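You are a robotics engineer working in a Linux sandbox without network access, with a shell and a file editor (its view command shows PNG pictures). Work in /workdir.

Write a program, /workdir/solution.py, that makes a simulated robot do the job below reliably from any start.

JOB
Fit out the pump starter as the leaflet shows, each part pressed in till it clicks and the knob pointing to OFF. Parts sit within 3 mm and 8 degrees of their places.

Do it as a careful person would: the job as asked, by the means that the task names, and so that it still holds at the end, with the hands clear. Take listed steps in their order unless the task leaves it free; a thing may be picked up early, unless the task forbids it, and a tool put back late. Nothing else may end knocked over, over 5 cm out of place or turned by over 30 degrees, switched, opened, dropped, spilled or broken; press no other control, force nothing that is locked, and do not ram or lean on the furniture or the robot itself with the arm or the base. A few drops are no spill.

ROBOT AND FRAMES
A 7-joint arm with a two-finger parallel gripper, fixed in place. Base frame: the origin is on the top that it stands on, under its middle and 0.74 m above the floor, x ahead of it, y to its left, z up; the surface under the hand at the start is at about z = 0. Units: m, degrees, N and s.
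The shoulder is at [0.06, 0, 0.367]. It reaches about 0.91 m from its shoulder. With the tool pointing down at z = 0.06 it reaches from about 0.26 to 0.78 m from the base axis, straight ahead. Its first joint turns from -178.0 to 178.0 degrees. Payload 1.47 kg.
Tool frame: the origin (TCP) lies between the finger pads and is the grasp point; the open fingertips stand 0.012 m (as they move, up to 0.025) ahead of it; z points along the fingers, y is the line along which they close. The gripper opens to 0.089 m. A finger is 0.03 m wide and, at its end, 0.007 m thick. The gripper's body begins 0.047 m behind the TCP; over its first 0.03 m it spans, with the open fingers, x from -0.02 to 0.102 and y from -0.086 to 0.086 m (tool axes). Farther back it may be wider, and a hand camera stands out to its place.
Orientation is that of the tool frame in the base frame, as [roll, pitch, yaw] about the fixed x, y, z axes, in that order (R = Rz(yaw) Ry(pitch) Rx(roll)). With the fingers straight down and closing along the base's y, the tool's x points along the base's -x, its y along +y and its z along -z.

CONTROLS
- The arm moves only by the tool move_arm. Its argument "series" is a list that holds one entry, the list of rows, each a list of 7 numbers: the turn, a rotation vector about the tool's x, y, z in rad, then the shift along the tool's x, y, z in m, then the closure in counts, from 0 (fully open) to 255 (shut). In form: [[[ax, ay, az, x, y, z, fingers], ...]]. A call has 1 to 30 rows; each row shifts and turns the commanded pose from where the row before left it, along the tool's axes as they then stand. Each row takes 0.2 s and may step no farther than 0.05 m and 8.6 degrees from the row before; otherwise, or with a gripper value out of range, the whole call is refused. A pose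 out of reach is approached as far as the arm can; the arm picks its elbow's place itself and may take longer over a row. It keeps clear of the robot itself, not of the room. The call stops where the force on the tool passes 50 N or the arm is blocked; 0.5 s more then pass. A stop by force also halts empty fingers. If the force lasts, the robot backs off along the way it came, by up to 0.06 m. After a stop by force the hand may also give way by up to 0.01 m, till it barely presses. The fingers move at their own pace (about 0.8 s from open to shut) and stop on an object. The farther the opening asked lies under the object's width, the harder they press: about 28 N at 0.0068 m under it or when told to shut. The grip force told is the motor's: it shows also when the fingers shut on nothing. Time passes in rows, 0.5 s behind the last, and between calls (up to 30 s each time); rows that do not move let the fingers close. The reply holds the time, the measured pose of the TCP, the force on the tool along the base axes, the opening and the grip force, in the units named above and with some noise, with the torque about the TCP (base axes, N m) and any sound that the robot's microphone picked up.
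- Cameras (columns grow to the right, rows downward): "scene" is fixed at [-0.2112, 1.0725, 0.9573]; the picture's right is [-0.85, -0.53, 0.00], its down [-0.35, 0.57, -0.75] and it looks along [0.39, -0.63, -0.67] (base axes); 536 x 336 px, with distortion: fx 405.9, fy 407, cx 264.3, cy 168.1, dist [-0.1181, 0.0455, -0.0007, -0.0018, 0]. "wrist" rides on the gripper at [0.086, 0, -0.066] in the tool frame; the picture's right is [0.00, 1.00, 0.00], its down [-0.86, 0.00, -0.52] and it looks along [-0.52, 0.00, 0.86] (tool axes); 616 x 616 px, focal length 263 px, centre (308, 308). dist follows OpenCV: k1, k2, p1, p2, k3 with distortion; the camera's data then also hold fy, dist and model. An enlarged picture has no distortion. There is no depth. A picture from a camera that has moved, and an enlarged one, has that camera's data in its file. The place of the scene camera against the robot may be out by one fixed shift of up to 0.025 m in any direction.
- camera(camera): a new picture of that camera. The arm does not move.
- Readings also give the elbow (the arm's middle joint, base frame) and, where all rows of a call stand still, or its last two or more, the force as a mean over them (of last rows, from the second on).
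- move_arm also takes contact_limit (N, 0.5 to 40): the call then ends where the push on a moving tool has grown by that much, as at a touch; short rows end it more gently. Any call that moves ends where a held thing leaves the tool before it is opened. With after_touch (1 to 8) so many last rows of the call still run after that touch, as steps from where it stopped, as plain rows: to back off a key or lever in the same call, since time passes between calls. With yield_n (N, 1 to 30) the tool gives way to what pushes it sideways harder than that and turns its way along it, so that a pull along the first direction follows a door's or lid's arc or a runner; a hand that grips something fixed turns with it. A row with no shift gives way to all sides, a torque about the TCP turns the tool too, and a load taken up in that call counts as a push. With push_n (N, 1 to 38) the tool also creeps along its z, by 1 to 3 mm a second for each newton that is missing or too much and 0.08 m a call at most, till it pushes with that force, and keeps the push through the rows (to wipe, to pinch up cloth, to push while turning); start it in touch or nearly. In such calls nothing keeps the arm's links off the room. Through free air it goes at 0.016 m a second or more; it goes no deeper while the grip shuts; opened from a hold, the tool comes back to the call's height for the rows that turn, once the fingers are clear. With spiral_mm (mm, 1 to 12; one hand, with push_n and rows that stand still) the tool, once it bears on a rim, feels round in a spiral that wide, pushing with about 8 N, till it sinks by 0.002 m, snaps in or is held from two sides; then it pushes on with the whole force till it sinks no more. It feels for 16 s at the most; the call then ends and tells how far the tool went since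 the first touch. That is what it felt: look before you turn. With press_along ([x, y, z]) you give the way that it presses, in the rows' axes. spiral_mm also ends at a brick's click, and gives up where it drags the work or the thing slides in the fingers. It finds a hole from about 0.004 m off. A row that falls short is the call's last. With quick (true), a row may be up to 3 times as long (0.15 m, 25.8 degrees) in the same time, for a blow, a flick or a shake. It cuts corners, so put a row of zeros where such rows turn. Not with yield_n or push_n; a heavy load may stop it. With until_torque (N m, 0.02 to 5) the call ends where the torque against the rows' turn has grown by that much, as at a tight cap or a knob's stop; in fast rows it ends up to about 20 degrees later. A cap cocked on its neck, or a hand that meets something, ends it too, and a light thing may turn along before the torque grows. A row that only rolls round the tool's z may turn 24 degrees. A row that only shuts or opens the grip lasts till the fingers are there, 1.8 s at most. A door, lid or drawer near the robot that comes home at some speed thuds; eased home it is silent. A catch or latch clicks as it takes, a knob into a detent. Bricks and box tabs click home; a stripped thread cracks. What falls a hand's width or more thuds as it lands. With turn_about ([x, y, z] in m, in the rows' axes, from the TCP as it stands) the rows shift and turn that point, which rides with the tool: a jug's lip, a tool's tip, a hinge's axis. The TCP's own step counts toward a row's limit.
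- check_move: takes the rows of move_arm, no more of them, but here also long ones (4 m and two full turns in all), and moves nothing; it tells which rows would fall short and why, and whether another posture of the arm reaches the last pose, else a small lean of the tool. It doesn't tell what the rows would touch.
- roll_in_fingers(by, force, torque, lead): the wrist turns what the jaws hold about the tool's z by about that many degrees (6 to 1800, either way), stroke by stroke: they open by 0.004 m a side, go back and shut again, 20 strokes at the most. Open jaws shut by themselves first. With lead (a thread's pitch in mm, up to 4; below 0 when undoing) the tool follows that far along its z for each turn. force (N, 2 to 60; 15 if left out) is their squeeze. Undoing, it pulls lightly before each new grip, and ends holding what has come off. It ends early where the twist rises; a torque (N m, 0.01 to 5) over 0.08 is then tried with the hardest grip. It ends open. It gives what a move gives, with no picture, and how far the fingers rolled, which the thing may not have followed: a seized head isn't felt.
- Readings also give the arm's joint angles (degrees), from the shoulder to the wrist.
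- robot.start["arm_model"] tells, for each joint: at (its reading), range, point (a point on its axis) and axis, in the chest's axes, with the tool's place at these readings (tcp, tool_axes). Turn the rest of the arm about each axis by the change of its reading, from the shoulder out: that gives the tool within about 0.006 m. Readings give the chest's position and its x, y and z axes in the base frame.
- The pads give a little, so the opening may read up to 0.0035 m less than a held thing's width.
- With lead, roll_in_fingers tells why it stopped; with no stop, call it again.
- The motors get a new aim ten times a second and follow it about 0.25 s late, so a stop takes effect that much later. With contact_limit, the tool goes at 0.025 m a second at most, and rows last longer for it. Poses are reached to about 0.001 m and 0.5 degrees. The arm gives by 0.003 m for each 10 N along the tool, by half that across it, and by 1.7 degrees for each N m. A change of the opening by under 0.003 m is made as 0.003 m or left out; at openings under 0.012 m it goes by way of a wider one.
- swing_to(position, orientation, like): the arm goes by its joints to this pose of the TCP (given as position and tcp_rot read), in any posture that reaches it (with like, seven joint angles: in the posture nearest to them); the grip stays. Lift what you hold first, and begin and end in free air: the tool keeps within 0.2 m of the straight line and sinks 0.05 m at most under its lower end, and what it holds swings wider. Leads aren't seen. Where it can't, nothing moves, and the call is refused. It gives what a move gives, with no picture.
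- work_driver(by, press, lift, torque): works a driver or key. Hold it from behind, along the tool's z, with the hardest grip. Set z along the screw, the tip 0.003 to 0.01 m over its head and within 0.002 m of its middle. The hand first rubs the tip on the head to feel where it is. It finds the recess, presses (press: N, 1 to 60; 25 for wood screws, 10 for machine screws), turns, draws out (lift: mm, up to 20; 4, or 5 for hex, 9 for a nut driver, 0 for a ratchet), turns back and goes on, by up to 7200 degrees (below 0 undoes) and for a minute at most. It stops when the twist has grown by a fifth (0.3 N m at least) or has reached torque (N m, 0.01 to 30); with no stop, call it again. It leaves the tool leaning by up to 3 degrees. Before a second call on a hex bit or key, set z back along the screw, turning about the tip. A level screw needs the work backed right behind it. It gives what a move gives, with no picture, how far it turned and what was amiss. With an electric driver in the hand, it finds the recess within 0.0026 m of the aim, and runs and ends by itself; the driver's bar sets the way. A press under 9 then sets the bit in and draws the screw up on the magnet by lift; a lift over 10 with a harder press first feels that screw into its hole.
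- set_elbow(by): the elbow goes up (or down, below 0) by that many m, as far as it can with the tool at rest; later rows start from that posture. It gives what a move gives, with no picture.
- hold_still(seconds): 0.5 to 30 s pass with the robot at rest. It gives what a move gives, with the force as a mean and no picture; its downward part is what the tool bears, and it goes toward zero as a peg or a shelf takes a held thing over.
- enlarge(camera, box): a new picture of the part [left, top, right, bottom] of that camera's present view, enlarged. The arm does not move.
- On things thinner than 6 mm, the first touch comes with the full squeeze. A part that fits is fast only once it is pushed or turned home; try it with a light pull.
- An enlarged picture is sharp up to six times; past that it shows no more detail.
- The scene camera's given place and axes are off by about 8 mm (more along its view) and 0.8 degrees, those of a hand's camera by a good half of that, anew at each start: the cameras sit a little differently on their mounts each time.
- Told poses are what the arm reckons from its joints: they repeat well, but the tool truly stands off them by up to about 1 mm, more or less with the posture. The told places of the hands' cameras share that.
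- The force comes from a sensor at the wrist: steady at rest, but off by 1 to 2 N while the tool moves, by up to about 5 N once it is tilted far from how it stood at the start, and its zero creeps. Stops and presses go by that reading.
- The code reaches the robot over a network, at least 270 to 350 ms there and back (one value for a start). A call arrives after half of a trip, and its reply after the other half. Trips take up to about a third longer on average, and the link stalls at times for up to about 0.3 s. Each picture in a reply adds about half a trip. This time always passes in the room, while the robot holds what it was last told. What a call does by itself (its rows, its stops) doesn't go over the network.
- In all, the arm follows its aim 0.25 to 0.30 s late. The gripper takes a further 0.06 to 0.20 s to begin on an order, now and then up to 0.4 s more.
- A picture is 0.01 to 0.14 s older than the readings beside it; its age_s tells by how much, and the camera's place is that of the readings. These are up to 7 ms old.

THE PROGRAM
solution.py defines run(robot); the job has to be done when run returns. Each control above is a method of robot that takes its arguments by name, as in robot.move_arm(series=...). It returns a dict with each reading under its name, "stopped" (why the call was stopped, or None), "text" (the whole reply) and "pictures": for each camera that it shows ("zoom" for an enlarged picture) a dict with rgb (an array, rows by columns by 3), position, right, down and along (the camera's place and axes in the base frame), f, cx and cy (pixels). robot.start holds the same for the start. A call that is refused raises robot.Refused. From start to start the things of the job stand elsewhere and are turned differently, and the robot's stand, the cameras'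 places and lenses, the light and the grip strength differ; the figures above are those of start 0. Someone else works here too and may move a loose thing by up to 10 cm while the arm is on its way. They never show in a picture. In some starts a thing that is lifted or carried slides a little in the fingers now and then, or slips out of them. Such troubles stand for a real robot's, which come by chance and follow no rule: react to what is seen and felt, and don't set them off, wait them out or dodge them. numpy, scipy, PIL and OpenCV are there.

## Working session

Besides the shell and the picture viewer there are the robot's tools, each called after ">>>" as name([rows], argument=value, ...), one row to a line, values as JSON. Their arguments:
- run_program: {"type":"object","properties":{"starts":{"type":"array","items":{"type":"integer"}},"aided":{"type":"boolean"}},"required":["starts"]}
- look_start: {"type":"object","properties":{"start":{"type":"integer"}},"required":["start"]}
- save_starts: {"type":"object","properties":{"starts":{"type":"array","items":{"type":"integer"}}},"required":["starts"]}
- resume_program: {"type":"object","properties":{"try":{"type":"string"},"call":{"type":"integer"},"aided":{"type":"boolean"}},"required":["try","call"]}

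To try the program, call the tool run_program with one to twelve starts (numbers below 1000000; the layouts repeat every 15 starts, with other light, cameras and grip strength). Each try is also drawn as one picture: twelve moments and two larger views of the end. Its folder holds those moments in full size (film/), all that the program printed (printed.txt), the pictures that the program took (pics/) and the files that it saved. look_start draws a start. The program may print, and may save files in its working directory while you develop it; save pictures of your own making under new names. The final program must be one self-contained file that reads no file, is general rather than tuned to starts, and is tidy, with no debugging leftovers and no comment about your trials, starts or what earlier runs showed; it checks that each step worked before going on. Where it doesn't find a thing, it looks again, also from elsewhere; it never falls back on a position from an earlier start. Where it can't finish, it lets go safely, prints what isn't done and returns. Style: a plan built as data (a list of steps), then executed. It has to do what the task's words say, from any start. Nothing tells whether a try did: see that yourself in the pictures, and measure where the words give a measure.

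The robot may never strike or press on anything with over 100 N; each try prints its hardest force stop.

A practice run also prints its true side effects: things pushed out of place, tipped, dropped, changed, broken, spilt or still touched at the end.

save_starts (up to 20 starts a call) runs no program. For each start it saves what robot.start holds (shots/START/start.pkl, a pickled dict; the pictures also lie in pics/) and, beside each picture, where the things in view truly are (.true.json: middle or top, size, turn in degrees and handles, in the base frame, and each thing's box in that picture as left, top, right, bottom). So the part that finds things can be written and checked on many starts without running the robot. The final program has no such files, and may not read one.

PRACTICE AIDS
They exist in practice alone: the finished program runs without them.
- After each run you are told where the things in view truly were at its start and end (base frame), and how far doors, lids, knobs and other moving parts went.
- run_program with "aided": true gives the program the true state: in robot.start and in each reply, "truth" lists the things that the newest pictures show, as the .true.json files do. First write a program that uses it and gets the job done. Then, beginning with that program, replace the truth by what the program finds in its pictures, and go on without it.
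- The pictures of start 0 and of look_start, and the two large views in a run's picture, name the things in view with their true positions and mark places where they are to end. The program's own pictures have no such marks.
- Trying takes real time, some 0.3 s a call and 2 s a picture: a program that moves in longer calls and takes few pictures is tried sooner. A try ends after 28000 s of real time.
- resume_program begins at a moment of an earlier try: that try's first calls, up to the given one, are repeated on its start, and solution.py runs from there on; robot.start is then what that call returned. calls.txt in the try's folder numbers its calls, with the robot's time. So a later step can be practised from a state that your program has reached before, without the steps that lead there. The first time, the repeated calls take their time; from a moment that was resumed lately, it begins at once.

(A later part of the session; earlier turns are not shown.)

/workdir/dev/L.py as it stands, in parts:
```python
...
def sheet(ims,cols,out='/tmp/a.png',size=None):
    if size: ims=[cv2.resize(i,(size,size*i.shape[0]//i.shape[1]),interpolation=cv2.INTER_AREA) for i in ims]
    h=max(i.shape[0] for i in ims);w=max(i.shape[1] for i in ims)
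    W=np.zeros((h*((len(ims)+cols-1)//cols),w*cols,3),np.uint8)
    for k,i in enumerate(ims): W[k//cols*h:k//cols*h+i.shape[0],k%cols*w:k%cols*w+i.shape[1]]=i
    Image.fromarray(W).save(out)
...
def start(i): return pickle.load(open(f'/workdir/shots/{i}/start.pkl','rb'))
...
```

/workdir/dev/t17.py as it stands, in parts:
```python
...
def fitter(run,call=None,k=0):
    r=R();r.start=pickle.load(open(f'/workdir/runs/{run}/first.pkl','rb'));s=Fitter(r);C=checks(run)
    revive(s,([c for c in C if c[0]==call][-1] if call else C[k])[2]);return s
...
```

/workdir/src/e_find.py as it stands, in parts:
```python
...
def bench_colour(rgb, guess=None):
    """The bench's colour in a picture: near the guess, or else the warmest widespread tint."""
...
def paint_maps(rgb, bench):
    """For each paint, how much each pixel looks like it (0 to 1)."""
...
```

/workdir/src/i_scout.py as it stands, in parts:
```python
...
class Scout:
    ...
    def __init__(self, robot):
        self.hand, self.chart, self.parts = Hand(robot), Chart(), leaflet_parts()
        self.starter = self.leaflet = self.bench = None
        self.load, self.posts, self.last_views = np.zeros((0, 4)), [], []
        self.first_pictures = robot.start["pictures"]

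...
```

>>> save_starts(starts=[1200,1201,1202,1203,1204,1205,1206,1207,1208,1209,1210,1211,1212,1213,1214,1215,1216,1217,1218,1219])

```text
shots/1200: start.pkl, pics/000_scene.true.json, pics/000_wrist.true.json
shots/1201: start.pkl, pics/000_scene.true.json, pics/000_wrist.true.json
shots/1202: start.pkl, pics/000_scene.true.json, pics/000_wrist.true.json
shots/1203: start.pkl, pics/000_scene.true.json, pics/000_wrist.true.json
shots/1204: start.pkl, pics/000_scene.true.json, pics/000_wrist.true.json
shots/1205: start.pkl, pics/000_scene.true.json, pics/000_wrist.true.json
shots/1206: start.pkl, pics/000_scene.true.json, pics/000_wrist.true.json
shots/1207: start.pkl, pics/000_scene.true.json, pics/000_wrist.true.json
shots/1208: start.pkl, pics/000_scene.true.json, pics/000_wrist.true.json
shots/1209: start.pkl, pics/000_scene.true.json, pics/000_wrist.true.json
shots/1210: start.pkl, pics/000_scene.true.json, pics/000_wrist.true.json
shots/1211: start.pkl, pics/000_scene.true.json, pics/000_wrist.true.json
shots/1212: start.pkl, pics/000_scene.true.json, pics/000_wrist.true.json
shots/1213: start.pkl, pics/000_scene.true.json, pics/000_wrist.true.json
shots/1214: start.pkl, pics/000_scene.true.json, pics/000_wrist.true.json
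shots/1215: start.pkl, pics/000_scene.true.json, pics/000_wrist.true.json
shots/1216: start.pkl, pics/000_scene.true.json, pics/000_wrist.true.json
shots/1217: start.pkl, pics/000_scene.true.json, pics/000_wrist.true.json
shots/1218: start.pkl, pics/000_scene.true.json, pics/000_wrist.true.json
shots/1219: start.pkl, pics/000_scene.true.json, pics/000_wrist.true.json
```

>>> save_starts(starts=[1220,1221,1222,1223,1224,1225,1226,1227,1228,1229,1230,1231,1232,1233,1234,1235,1236,1237,1238,1239])

```text
shots/1220: start.pkl, pics/000_scene.true.json, pics/000_wrist.true.json
shots/1221: start.pkl, pics/000_scene.true.json, pics/000_wrist.true.json
shots/1222: start.pkl, pics/000_scene.true.json, pics/000_wrist.true.json
shots/1223: start.pkl, pics/000_scene.true.json, pics/000_wrist.true.json
shots/1224: start.pkl, pics/000_scene.true.json, pics/000_wrist.true.json
shots/1225: start.pkl, pics/000_scene.true.json, pics/000_wrist.true.json
shots/1226: start.pkl, pics/000_scene.true.json, pics/000_wrist.true.json
shots/1227: start.pkl, pics/000_scene.true.json, pics/000_wrist.true.json
shots/1228: start.pkl, pics/000_scene.true.json, pics/000_wrist.true.json
shots/1229: start.pkl, pics/000_scene.true.json, pics/000_wrist.true.json
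shots/1230: start.pkl, pics/000_scene.true.json, pics/000_wrist.true.json
shots/1231: start.pkl, pics/000_scene.true.json, pics/000_wrist.true.json
shots/1232: start.pkl, pics/000_scene.true.json, pics/000_wrist.true.json
shots/1233: start.pkl, pics/000_scene.true.json, pics/000_wrist.true.json
shots/1234: start.pkl, pics/000_scene.true.json, pics/000_wrist.true.json
shots/1235: start.pkl, pics/000_scene.true.json, pics/000_wrist.true.json
shots/1236: start.pkl, pics/000_scene.true.json, pics/000_wrist.true.json
shots/1237: start.pkl, pics/000_scene.true.json, pics/000_wrist.true.json
shots/1238: start.pkl, pics/000_scene.true.json, pics/000_wrist.true.json
shots/1239: start.pkl, pics/000_scene.true.json, pics/000_wrist.true.json
```

>>> save_starts(starts=[1240,1241,1242,1243,1244,1245,1246,1247,1248,1249,1250,1251,1252,1253,1254,1255,1256,1257,1258,1259])

```text
shots/1240: start.pkl, pics/000_scene.true.json, pics/000_wrist.true.json
shots/1241: start.pkl, pics/000_scene.true.json, pics/000_wrist.true.json
shots/1242: start.pkl, pics/000_scene.true.json, pics/000_wrist.true.json
shots/1243: start.pkl, pics/000_scene.true.json, pics/000_wrist.true.json
shots/1244: start.pkl, pics/000_scene.true.json, pics/000_wrist.true.json
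shots/1245: start.pkl, pics/000_scene.true.json, pics/000_wrist.true.json
shots/1246: start.pkl, pics/000_scene.true.json, pics/000_wrist.true.json
shots/1247: start.pkl, pics/000_scene.true.json, pics/000_wrist.true.json
shots/1248: start.pkl, pics/000_scene.true.json, pics/000_wrist.true.json
shots/1249: start.pkl, pics/000_scene.true.json, pics/000_wrist.true.json
shots/1250: start.pkl, pics/000_scene.true.json, pics/000_wrist.true.json
shots/1251: start.pkl, pics/000_scene.true.json, pics/000_wrist.true.json
shots/1252: start.pkl, pics/000_scene.true.json, pics/000_wrist.true.json
shots/1253: start.pkl, pics/000_scene.true.json, pics/000_wrist.true.json
shots/1254: start.pkl, pics/000_scene.true.json, pics/000_wrist.true.json
shots/1255: start.pkl, pics/000_scene.true.json, pics/000_wrist.true.json
shots/1256: start.pkl, pics/000_scene.true.json, pics/000_wrist.true.json
shots/1257: start.pkl, pics/000_scene.true.json, pics/000_wrist.true.json
shots/1258: start.pkl, pics/000_scene.true.json, pics/000_wrist.true.json
shots/1259: start.pkl, pics/000_scene.true.json, pics/000_wrist.true.json
```

```bash
cd /workdir/dev; cat > /tmp/y.py <<'E'
from t17 import *
def stats(p):
    rgb=p['rgb'];b=bench_colour(rgb);g=rgb.mean(2).astype(np.float32);m=paint_maps(rgb,b)['bench']>.9
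    m=ndimage.binary_erosion(m,iterations=3)
    hp=rgb.astype(np.float32)-cv2.GaussianBlur(rgb.astype(np.float32),(0,0),1)
    noise=np.std((hp[...,0]-hp[...,2])[m]) if m.any() else 0
    e1=np.abs(cv2.Laplacian(cv2.GaussianBlur(g,(0,0),.6),-1));e2=np.abs(cv2.Laplacian(cv2.GaussianBlur(g,(0,0),2),-1))
    return [np.exp(b.mean())-8,b[0]-b[2],b[0]-2*b[1]+b[2],noise,np.percentile(e1,99.5)/np.percentile(e2,99.5)]
A={int(d.split('/')[-1]):stats(start(int(d.split('/')[-1]))['pictures']['wrist']) for d in sorted(glob.glob('/workdir/shots/1???'))}
B={}
for d in sorted(glob.glob('/workdir/runs/0[23]*')):
    try: B[int(d.split('start')[1])]=stats(pickle.load(open(d+'/first.pkl','rb'))['pictures']['wrist'])
    except Exception: pass
a=np.array(list(A.values()));b=np.array(list(B.values()));N=np.array(list(A));pick=[]
for k,name in enumerate(('bright','warm','green','noise','sharp')):
    o=np.argsort(a[:,k]);print(name,'run range',b[:,k].min().round(2),b[:,k].max().round(2),'low',N[o[:3]],a[o[:3],k],'high',N[o[-3:]],a[o[-3:],k]);pick+=[N[o[0]],N[o[-1]]]
ims=[]
for n in pick:
    img=start(n)['pictures']['wrist']['rgb'].copy();cv2.putText(img,str(n),(3,30),0,1,(255,0,255),2);ims.append(img)
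sheet(ims,5,size=320)
E
OMP_NUM_THREADS=1 PYTHONPATH=.:$PYTHONPATH timeout 570 python3 /tmp/y.py
```

```text
bright run range 109.4 161.51 low [1113 1003 1255] [ 98.25  99.55 103.09] high [1009 1018 1206] [161.59 164.65 185.06]
warm run range 0.16 0.43 low [1221 1206 1236] [0.18 0.19 0.2 ] high [1012 1240 1212] [0.42 0.42 0.43]
green run range -0.09 0.03 low [1253 1016 1238] [-0.12 -0.08 -0.07] high [1249 1202 1234] [0.03 0.04 0.05]
noise run range 0.48 1.18 low [1016 1219 1236] [0.47 0.48 0.48] high [1221 1019 1241] [1.19 1.2  1.22]
sharp run range 3.49 10.9 low [1023 1205 1219] [3.18 3.33 3.47] high [1048 1238 1244] [ 9.94 10.25 11.54]
```

View /tmp/a.png

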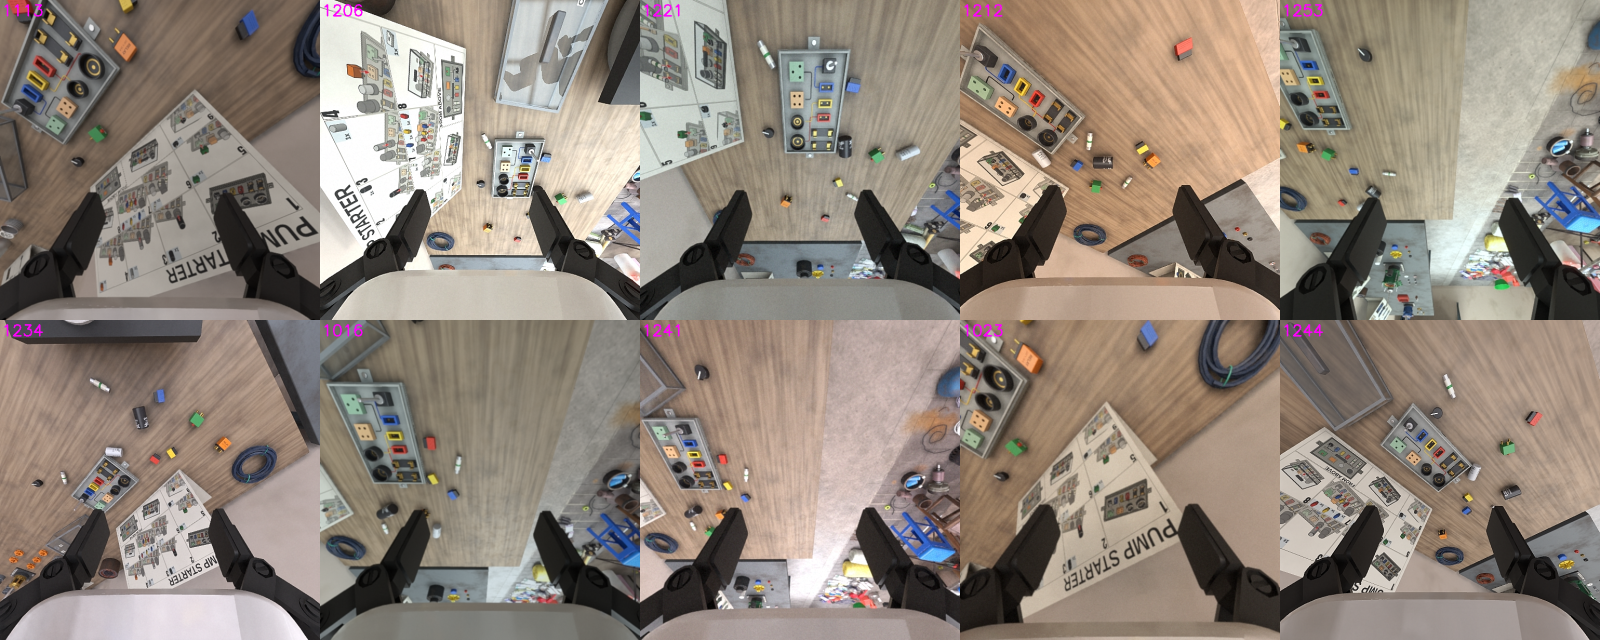

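```bash
cd /workdir/dev; ./mk.sh trace.py e9.py; wc -l ../solution.py ../src/*.py; cat e9.py; cat mk.sh; ls /workdir
```

```text
  2558 ../solution.py
    94 ../src/a_head.py
    90 ../src/b_shapes.py
   202 ../src/c_things.py
   193 ../src/d_view.py
   415 ../src/e_find.py
   126 ../src/f_arm.py
   464 ../src/g_room.py
   123 ../src/h_hand.py
   314 ../src/i_scout.py
   357 ../src/j_job.py
    56 ../src/k_plan.py
  4992 total
RESUME=None
import traceback
def attempt(name, action):
    try: action()
    except Setback as e:
        log('  SETBACK #%d'%Spy.calls,name,e);print(f"{name}: {e}");return False
    except Exception as e:
        log('  CRASH #%d'%Spy.calls,traceback.format_exc());print(f"{name}: CRASH {e}");return False
    return True
def run(robot):
    Spy.calls=0
    s=resumed(robot,*RESUME) if RESUME else Fitter(Spy(robot))
    spy_on(s)
    try:
        plan=make_plan(s)
        if RESUME: plan=[st for st in plan[4:] if not (isinstance(st.action,partial) and st.action.args[-1].fitted)]
        undone=execute(plan,s)
        if undone: attempt('stand down',s.stand_down)
        log('END undone',[u.name for u in undone],'calls',Spy.calls,'t',Spy.last['time']);print('undone',[u.name for u in undone[:1]])
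    finally:
        save_all(s)
#!/bin/bash
cd /workdir; cat src/[a-z]_*.py ${@/#/dev/} > solution.py; python3 -m py_compile solution.py
__pycache__
dev
pics
runs
shots
solution.py
src
start0
```

>>> run_program(starts=[93,1206,1113,1221,1212,1253,1234,1023])

```text
start 93: the program ran to its end; ended at 1560 s after 1038 calls; force stops 0; side effects: none; picture: runs/039_start93/film.png
truly, at the start (base frame, m): black start capacitor middle [0.014, -0.194, 0.018], turned 55.0 degrees; silver run capacitor middle [0.154, -0.193, 0.014], turned -104.0 degrees; orange plug-in relay middle [0.32, -0.141, 0.011], turned 136.0 degrees; green overload trip middle [0.495, -0.229, 0.013], turned -148.0 degrees; cartridge fuse middle [0.223, -0.371, 0.007], turned -69.0 degrees; cartridge fuse middle [0.168, 0.091, 0.007], turned 74.0 degrees; red link plug middle [0.276, -0.309, 0.007], turned 6.0 degrees; yellow link plug middle [0.257, -0.128, 0.007], turned 114.0 degrees; blue link plug middle [0.293, 0.083, 0.007], turned -48.0 degrees; clear starter cover middle [0.553, -0.542, 0.04], turned -19.0 degrees; black pointer knob middle [0.582, -0.308, 0.008], turned 148.0 degrees; pump starter leaflet middle [0.608, -0.081, 0.133], turned -47.0 degrees
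truly, at the end (base frame, m): black start capacitor middle [0.355, -0.205, 0.04], turned 6.0 degrees; silver run capacitor middle [0.394, -0.244, 0.037], turned 79.0 degrees; orange plug-in relay middle [0.432, -0.282, 0.034], turned 135.0 degrees; green overload trip middle [0.472, -0.322, 0.033], turned -45.0 degrees; cartridge fuse middle [0.301, -0.245, 0.023], turned -45.0 degrees; cartridge fuse middle [0.326, -0.271, 0.023], turned -45.0 degrees; red link plug middle [0.355, -0.3, 0.026], turned -45.0 degrees; yellow link plug middle [0.379, -0.324, 0.026], turned -45.0 degrees; blue link plug middle [0.403, -0.348, 0.026], turned -45.0 degrees; clear starter cover middle [0.389, -0.29, 0.054], turned -45.0 degrees; black pointer knob middle [0.433, -0.375, 0.085], turned -45.0 degrees; pump starter leaflet middle [0.608, -0.081, 0.133], turned -47.0 degrees
fit the blue link plug: the arm stopped on its way (the held thing left the tool; the commanded pose is now the measured one)
undone []

start 1206: the program ran to its end; ended at 1369 s after 926 calls; force stops 0; side effects: none; picture: runs/039_start1206/film.png
truly, at the start (base frame, m): black start capacitor middle [0.468, -0.172, 0.018], turned 103.0 degrees; silver run capacitor middle [0.491, 0.017, 0.014], turned -149.0 degrees; orange plug-in relay middle [0.691, -0.35, 0.011], turned 57.0 degrees; green overload trip middle [0.498, -0.071, 0.013], turned 42.0 degrees; cartridge fuse middle [0.675, -0.111, 0.007], turned 146.0 degrees; cartridge fuse middle [0.259, -0.369, 0.007], turned 119.0 degrees; red link plug middle [0.797, -0.196, 0.007], turned 156.0 degrees; yellow link plug middle [0.608, -0.172, 0.007], turned -64.0 degrees; blue link plug middle [0.315, -0.175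, 0.007], turned 170.0 degrees; clear starter cover middle [0.034, -0.262, 0.04], turned 171.0 degrees; black pointer knob middle [0.429, -0.387, 0.008], turned 162.0 degrees; pump starter leaflet middle [0.238, -0.536, 0.133], turned 175.0 degrees; wound spare stator middle [-0.07, -0.6, 0.029], turned -160.0 degrees
truly, at the end (base frame, m): black start capacitor middle [0.454, -0.306, 0.04], turned 22.0 degrees; silver run capacitor middle [0.398, -0.306, 0.037], turned 62.0 degrees; orange plug-in relay middle [0.345, -0.306, 0.034], turned 0.0 degrees; green overload trip middle [0.289, -0.306, 0.033], turned 180.0 degrees; cartridge fuse middle [0.428, -0.239, 0.023], turned 180.0 degrees; cartridge fuse middle [0.464, -0.24, 0.023], turned 0.0 degrees; red link plug middle [0.387, -0.239, 0.026], turned -180.0 degrees; yellow link plug middle [0.353, -0.239, 0.026], turned -179.0 degrees; blue link plug middle [0.319, -0.239, 0.026], turned 0.0 degrees; clear starter cover middle [0.37, -0.27, 0.054], turned -180.0 degrees; black pointer knob middle [0.279, -0.241, 0.085], turned 180.0 degrees; pump starter leaflet middle [0.238, -0.536, 0.133], turned 175.0 degrees
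undone []

start 1113: the program ran to its end; ended at 1487 s after 950 calls; force stops 0; side effects: none; picture: runs/039_start1113/film.png
truly, at the start (base frame, m): black start capacitor middle [0.014, -0.194, 0.018], turned 55.0 degrees; silver run capacitor middle [0.154, -0.193, 0.014], turned -104.0 degrees; orange plug-in relay middle [0.32, -0.141, 0.011], turned 136.0 degrees; green overload trip middle [0.495, -0.229, 0.013], turned -148.0 degrees; cartridge fuse middle [0.223, -0.371, 0.007], turned -69.0 degrees; cartridge fuse middle [0.168, 0.091, 0.007], turned 74.0 degrees; red link plug middle [0.276, -0.309, 0.007], turned 6.0 degrees; yellow link plug middle [0.257, -0.128, 0.007], turned 114.0 degrees; blue link plug middle [0.293, 0.083, 0.007], turned -48.0 degrees; clear starter cover middle [0.553, -0.542, 0.04], turned -19.0 degrees; black pointer knob middle [0.582, -0.308, 0.008], turned 148.0 degrees; pump starter leaflet middle [0.608, -0.081, 0.133], turned -47.0 degrees
truly, at the end (base frame, m): black start capacitor middle [0.355, -0.205, 0.041], turned 8.0 degrees; silver run capacitor middle [0.395, -0.244, 0.037], turned 79.0 degrees; orange plug-in relay middle [0.432, -0.282, 0.034], turned 135.0 degrees; green overload trip middle [0.472, -0.322, 0.033], turned -46.0 degrees; cartridge fuse middle [0.301, -0.245, 0.023], turned -45.0 degrees; cartridge fuse middle [0.326, -0.271, 0.023], turned -45.0 degrees; red link plug middle [0.355, -0.3, 0.026], turned -46.0 degrees; yellow link plug middle [0.379, -0.324, 0.026], turned -45.0 degrees; blue link plug middle [0.403, -0.348, 0.026], turned 135.0 degrees; clear starter cover middle [0.389, -0.29, 0.054], turned -45.0 degrees; black pointer knob middle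 [0.433, -0.375, 0.085], turned -45.0 degrees; pump starter leaflet middle [0.608, -0.081, 0.133], turned -47.0 degrees
undone []

start 1221: the program ran to its end; ended at 1328 s after 904 calls; force stops 0; side effects: none; picture: runs/039_start1221/film.png
truly, at the start (base frame, m): black start capacitor middle [0.468, -0.172, 0.018], turned 103.0 degrees; silver run capacitor middle [0.491, 0.017, 0.014], turned -149.0 degrees; orange plug-in relay middle [0.691, -0.35, 0.011], turned 58.0 degrees; green overload trip middle [0.498, -0.071, 0.013], turned 42.0 degrees; cartridge fuse middle [0.675, -0.11, 0.007], turned 146.0 degrees; cartridge fuse middle [0.259, -0.369, 0.007], turned 119.0 degrees; red link plug middle [0.797, -0.196, 0.007], turned 156.0 degrees; yellow link plug middle [0.608, -0.171, 0.007], turned -64.0 degrees; blue link plug middle [0.315, -0.175, 0.007], turned 170.0 degrees; clear starter cover middle [0.034, -0.262, 0.04], turned 171.0 degrees; black pointer knob middle [0.429, -0.387, 0.008], turned 162.0 degrees; pump starter leaflet middle [0.238, -0.536, 0.133], turned 175.0 degrees
truly, at the end (base frame, m): black start capacitor middle [0.454, -0.306, 0.04], turned 66.0 degrees; silver run capacitor middle [0.398, -0.306, 0.037], turned -14.0 degrees; orange plug-in relay middle [0.345, -0.306, 0.035], turned 0.0 degrees; green overload trip middle [0.289, -0.306, 0.033], turned 180.0 degrees; cartridge fuse middle [0.428, -0.239, 0.023], turned 180.0 degrees; cartridge fuse middle [0.464, -0.239, 0.023], turned 0.0 degrees; red link plug middle [0.387, -0.239, 0.026], turned -180.0 degrees; yellow link plug middle [0.353, -0.239, 0.026], turned -179.0 degrees; blue link plug middle [0.319, -0.239,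 0.026], turned 0.0 degrees; clear starter cover middle [0.37, -0.27, 0.054], turned -180.0 degrees; black pointer knob middle [0.279, -0.241, 0.085], turned -180.0 degrees; pump starter leaflet middle [0.238, -0.536, 0.133], turned 175.0 degrees
undone []

start 1212: the program ran to its end; ended at 1259 s after 862 calls; force stops 0; side effects: none; picture: runs/039_start1212/film.png
truly, at the start (base frame, m): black start capacitor middle [0.614, 0.176, 0.018], turned -1.0 degrees; silver run capacitor middle [0.602, -0.003, 0.014], turned 111.0 degrees; orange plug-in relay middle [0.615, 0.316, 0.011], turned -133.0 degrees; green overload trip middle [0.71, 0.143, 0.013], turned 167.0 degrees; cartridge fuse middle [0.551, 0.14, 0.007], turned -102.0 degrees; cartridge fuse middle [0.697, 0.247, 0.007], turned -119.0 degrees; red link plug middle [0.354, 0.352, 0.007], turned 23.0 degrees; yellow link plug middle [0.571, 0.285, 0.007], turned -146.0 degrees; blue link plug middle [0.629, 0.091, 0.007], turned -130.0 degrees; clear starter cover middle [0.285, -0.229, 0.04], turned -125.0 degrees; black pointer knob middle [0.243, 0.073, 0.008], turned -162.0 degrees
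truly, at the end (base frame, m): black start capacitor middle [0.537, 0.034, 0.04], turned -60.0 degrees; silver run capacitor middle [0.498, -0.006, 0.037], turned 94.0 degrees; orange plug-in relay middle [0.46, -0.043, 0.034], turned -135.0 degrees; green overload trip middle [0.421, -0.083, 0.033], turned -135.0 degrees; cartridge fuse middle [0.498, 0.088, 0.024], turned -135.0 degrees; cartridge fuse middle [0.472, 0.063, 0.023], turned -135.0 degrees; red link plug middle [0.443, 0.034, 0.026], turned -135.0 degrees; yellow link plug middle [0.419, 0.01, 0.026], turned -135.0 degrees; blue link plug middle [0.395, -0.014, 0.026], turned 45.0 degrees; clear starter cover middle [0.453, 0.0, 0.054], turned -135.0 degrees; black pointer knob middle [0.367, -0.043, 0.085], turned -135.0 degrees; pump starter leaflet middle [0.645, -0.166, 0.133], turned -136.0 degrees
undone []

start 1253: the program ran to its end; ended at 1361 s after 898 calls; force stops 0; side effects: none; picture: runs/039_start1253/film.png
truly, at the start (base frame, m): black start capacitor middle [0.716, -0.19, 0.018], turned -54.0 degrees; silver run capacitor middle [0.807, -0.263, 0.014], turned 32.0 degrees; orange plug-in relay middle [0.506, -0.371, 0.011], turned -10.0 degrees; green overload trip middle [0.533, -0.304, 0.013], turned -37.0 degrees; cartridge fuse middle [0.329, -0.41, 0.007], turned 81.0 degrees; cartridge fuse middle [0.624, -0.106, 0.007], turned -9.0 degrees; red link plug middle [0.791, -0.356, 0.007], turned 111.0 degrees; yellow link plug middle [0.426, -0.407, 0.007], turned 43.0 degrees; blue link plug middle [0.614, -0.244, 0.007], turned -5.0 degrees; clear starter cover middle [0.03, -0.359, 0.04], turned 175.0 degrees; black pointer knob middle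 [0.247, -0.093, 0.008], turned 133.0 degrees
truly, at the end (base frame, m): black start capacitor middle [0.404, -0.306, 0.041], turned 30.0 degrees; silver run capacitor middle [0.348, -0.306, 0.038], turned -62.0 degrees; orange plug-in relay middle [0.295, -0.306, 0.035], turned 0.0 degrees; green overload trip middle [0.239, -0.306, 0.033], turned 180.0 degrees; cartridge fuse middle [0.414, -0.24, 0.023], turned 0.0 degrees; cartridge fuse middle [0.378, -0.24, 0.023], turned 0.0 degrees; red link plug middle [0.337, -0.239, 0.026], turned -1.0 degrees; yellow link plug middle [0.303, -0.239, 0.026], turned 0.0 degrees; blue link plug middle [0.269, -0.239, 0.026], turned 0.0 degrees; clear starter cover middle [0.32, -0.27, 0.054], turned 180.0 degrees; black pointer knob middle [0.229, -0.241, 0.085], turned 180.0 degrees; pump starter leaflet middle [0.337, -0.57, 0.133], turned 179.0 degrees
fit the relay: it has slipped out of the fingers
undone []

start 1234: the program ran to its end; ended at 1447 s after 955 calls; force stops 0; side effects: none; picture: runs/039_start1234/film.png
truly, at the start (base frame, m): black start capacitor middle [0.283, 0.085, 0.018], turned 101.0 degrees; silver run capacitor middle [0.386, -0.011, 0.014], turned 174.0 degrees; orange plug-in relay middle [0.366, 0.34, 0.011], turned -128.0 degrees; green overload trip middle [0.287, 0.248, 0.013], turned 56.0 degrees; cartridge fuse middle [0.486, -0.218, 0.007], turned -96.0 degrees; cartridge fuse middle [0.204, -0.018, 0.007], turned -28.0 degrees; red link plug middle [0.413, 0.124, 0.007], turned 143.0 degrees; yellow link plug middle [0.391, 0.181, 0.007], turned 124.0 degrees; blue link plug middle [0.23, 0.138, 0.007], turned -81.0 degrees; clear starter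 cover middle [0.806, -0.252, 0.04], turned -55.0 degrees; black pointer knob middle [0.509, -0.328, 0.008], turned 175.0 degrees
truly, at the end (base frame, m): black start capacitor middle [0.496, 0.007, 0.04], turned 30.0 degrees; silver run capacitor middle [0.536, -0.032, 0.037], turned -60.0 degrees; orange plug-in relay middle [0.573, -0.07, 0.034], turned 135.0 degrees; green overload trip middle [0.613, -0.109, 0.033], turned -45.0 degrees; cartridge fuse middle [0.443, -0.032, 0.023], turned 135.0 degrees; cartridge fuse middle [0.468, -0.058, 0.023], turned -45.0 degrees; red link plug middle [0.496, -0.087, 0.026], turned 136.0 degrees; yellow link plug middle [0.52, -0.112, 0.026], turned 136.0 degrees; blue link plug middle [0.545, -0.136, 0.026], turned -45.0 degrees; clear starter cover middle [0.53, -0.078, 0.054], turned -45.0 degrees; black pointer knob middle [0.574, -0.163, 0.085], turned -45.0 degrees; pump starter leaflet middle [0.675, 0.139, 0.133], turned -42.0 degrees
undone []

start 1023: the program ran to its end; ended at 1647 s after 1072 calls; force stops 0; side effects: none; picture: runs/039_start1023/film.png
truly, at the start (base frame, m): black start capacitor middle [0.014, -0.194, 0.018], turned 55.0 degrees; silver run capacitor middle [0.154, -0.193, 0.014], turned -104.0 degrees; orange plug-in relay middle [0.32, -0.141, 0.011], turned 136.0 degrees; green overload trip middle [0.495, -0.229, 0.013], turned -148.0 degrees; cartridge fuse middle [0.223, -0.371, 0.007], turned -69.0 degrees; cartridge fuse middle [0.168, 0.091, 0.007], turned 74.0 degrees; red link plug middle [0.276, -0.309, 0.007], turned 6.0 degrees; yellow link plug middle [0.257, -0.128, 0.007], turned 114.0 degrees; blue link plug middle [0.293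, 0.083, 0.007], turned -48.0 degrees; clear starter cover middle [0.553, -0.542, 0.04], turned -19.0 degrees; black pointer knob middle [0.582, -0.308, 0.008], turned 148.0 degrees; pump starter leaflet middle [0.608, -0.081, 0.133], turned -47.0 degrees; drop cable coil middle [0.297, 0.255, 0.011], turned -25.0 degrees
truly, at the end (base frame, m): black start capacitor middle [0.355, -0.205, 0.04], turned 76.0 degrees; silver run capacitor middle [0.394, -0.244, 0.037], turned 106.0 degrees; orange plug-in relay middle [0.432, -0.282, 0.034], turned 135.0 degrees; green overload trip middle [0.472, -0.322, 0.033], turned -45.0 degrees; cartridge fuse middle [0.301, -0.245, 0.023], turned -45.0 degrees; cartridge fuse middle [0.326, -0.271, 0.023], turned -45.0 degrees; red link plug middle [0.355, -0.3, 0.026], turned -45.0 degrees; yellow link plug middle [0.379, -0.324, 0.026], turned -45.0 degrees; blue link plug middle [0.403, -0.348, 0.026], turned 135.0 degrees; clear starter cover middle [0.389, -0.29, 0.054], turned -45.0 degrees; black pointer knob middle [0.432, -0.375, 0.085], turned -39.0 degrees; pump starter leaflet middle [0.608, -0.081, 0.133], turned -47.0 degrees
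fit the start capacitor: the arm stopped on its way (the held thing left the tool; the commanded pose is now the measured one)
fit the start capacitor: the arm stopped on its way (the held thing left the tool; the commanded pose is now the measured one)
fit the blue link plug: the arm stopped on its way (the held thing left the tool; the commanded pose is now the measured one)
undone []
```

```bash
cd /workdir/dev; python3 an.py 039 2>&1 | cut -c1-220 | head -60; grep -n "knob" ../runs/039_start1023/trace.txt | cut -c1-220 | tail -40
```

```text
##### 039_start1023
   start cap | #109 t161 swing_to stopped: LEFT TOOL F [0.0, -0.1, 0.2]
   start cap | SETBACK #109 fit the start capacitor the arm stopped on its way (LEFT TOOL)
   start cap | LOSE start capacitor #113 [ 0.03 -0.28  0.08]
   start cap | #129 t197 swing_to stopped: LEFT TOOL F [0.0, 0.1, 0.0]
   start cap | SETBACK #129 fit the start capacitor the arm stopped on its way (LEFT TOOL)
   start cap | LOSE start capacitor #133 [ 0.14 -0.29  0.08]
   run capac | hold #233 a0.98 s0.62 a0 0.81 w50.2 [-1.18 -0.05 0.84 0.04 -8.00 -0.06]
   first fus | hold #487 a0.98 s0.80 a0 0.68 w50.8 [-0.80 0.00 1.32 0.15 8.00 -0.23]
   second fu | move #529 bench 48>48 w14 skew0 c5.4 from [0.17 0.09] to [ 0.28 -0.4 ]
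   blue link | #612 t946 swing_to stopped: LEFT TOOL F [-0.2, -1.1, -0.1]
   blue link | SETBACK #612 fit the blue link plug the arm stopped on its way (LEFT TOOL)
   blue link | LOSE blue link plug #616 [ 0.32 -0.07  0.1 ]
   yellow li | -0.8:40 -0.8:44 -0.8:44 -0.8:45 -> none
   cover | starter #919 a0.51 s0.43 [-0.28 -0.11 0.03 0.00 0.01 -0.02]
   knob | hold #971 a0.71 s0.73 a0 0.52 w25.7 [-0.71 0.06 0.27 0.11 0.64 0.00]
   knob | -1.2:39 -1.2:40 -1.2:43 -1.2:45 -> none
   knob | END undone [] calls 1072 t 1646.4
##### 039_start1113
   start cap | REFUSED swing_to it found no way there; nothing moved
   run capac | 2.8:29 0.3:27 -2.2:28 -3.6:29 -> none
   first fus | 8.2:-0 7.2:4 7.2:9 -> none
   second fu | move #515 bench 48>48 w14 skew0 c6.0 from [0.17 0.09] to [ 0.29 -0.42]
   yellow li | inspect #724 a0.71 s0.72 [-0.08 -0.09 -0.41 -0.05 -0.61 -0.01]
   cover | starter #844 a0.44 s0.46 [-0.04 -0.02 0.04 0.00 0.02 -0.01]
   knob | END undone [] calls 949 t 1486.3
##### 039_start1206
   knob | first #872 a0.42 s0.74 a0 0.42 w26.1 same
   knob | END undone [] calls 926 t 1369.2
##### 039_start1212
   knob | END undone [] calls 862 t 1259.3
##### 039_start1221
   run capac | 3.7:27 2.3:29 0.8:30 -3.6:25 -> none
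   knob | END undone [] calls 904 t 1327.8
##### 039_start1234
   knob | starter #861 a0.57 s0.36 [0.27 -0.00 -0.02 0.01 0.01 0.01]
   knob | 0.1:23 0.1:22 -0.2:23 -1.4:23 -> none
   knob | END undone [] calls 955 t 1447.3
##### 039_start1253
   relay | #236 t338 move_arm stopped in row 4: LEFT TOOL F [-1.0, -0.4, -0.2]
   relay | SETBACK #236 fit the relay it has slipped out of the fingers
   relay | LOSE relay #240 [ 0.51 -0.35  0.05]
   yellow li | 10.4:0 7.8:-0 7.7:8 -> none
   yellow li | 9.7:0 7.8:-0 7.8:9 -> none
   yellow li | #645 t942 move_arm the tool went since the first touch: [-0.0007, 0.0024, -0.008] / stopped in row 5: it sank and bears again, or is held from two sides; the commanded po
   yellow li | inspect #656 a0.68 s0.73 [0.13 0.19 -0.52 -1.02 0.67 0.34]
   red link  | first #705 a0.45 s0.58 a0 0.45 w29.9 [-0.13 -0.05 0.20 -0.19 0.11 -0.15]
   knob | END undone [] calls 898 t 1360.6
##### 039_start93
   start cap | REFUSED swing_to it found no way there; nothing moved
   second fu | move #472 bench 48>48 w14 skew0 c5.7 from [0.17 0.09] to [ 0.29 -0.42]
   blue link | #565 t862 swing_to heard: thud, thud / stopped: LEFT TOOL F [-0.7, -0.5, -1.8]
   blue link | SETBACK #565 fit the blue link plug the arm stopped on its way (LEFT TOOL)
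   blue link | LOSE blue link plug #569 [ 0.23 -0.46  0.34]
   blue link | CHANGE #588
   cover | starter #847 a0.58 s0.47 [-0.19 -0.12 -0.23 0.02 0.04 0.13]
   knob | hold #897 a0.56 s0.77 a0 0.37 w25.5 [-0.41 0.20 -0.24 0.42 -0.93 0.37]
   knob | hold #900 a0.60 s0.75 a0 0.60 w25.5 same
   knob | -0.1:19 -0.2:21 -0.3:22 -0.6:22 -> none
   knob | -0.0:20 -0.0:22 -0.4:23 -0.6:23 -> none
156:== knob call 897
167:== knob call 952
```

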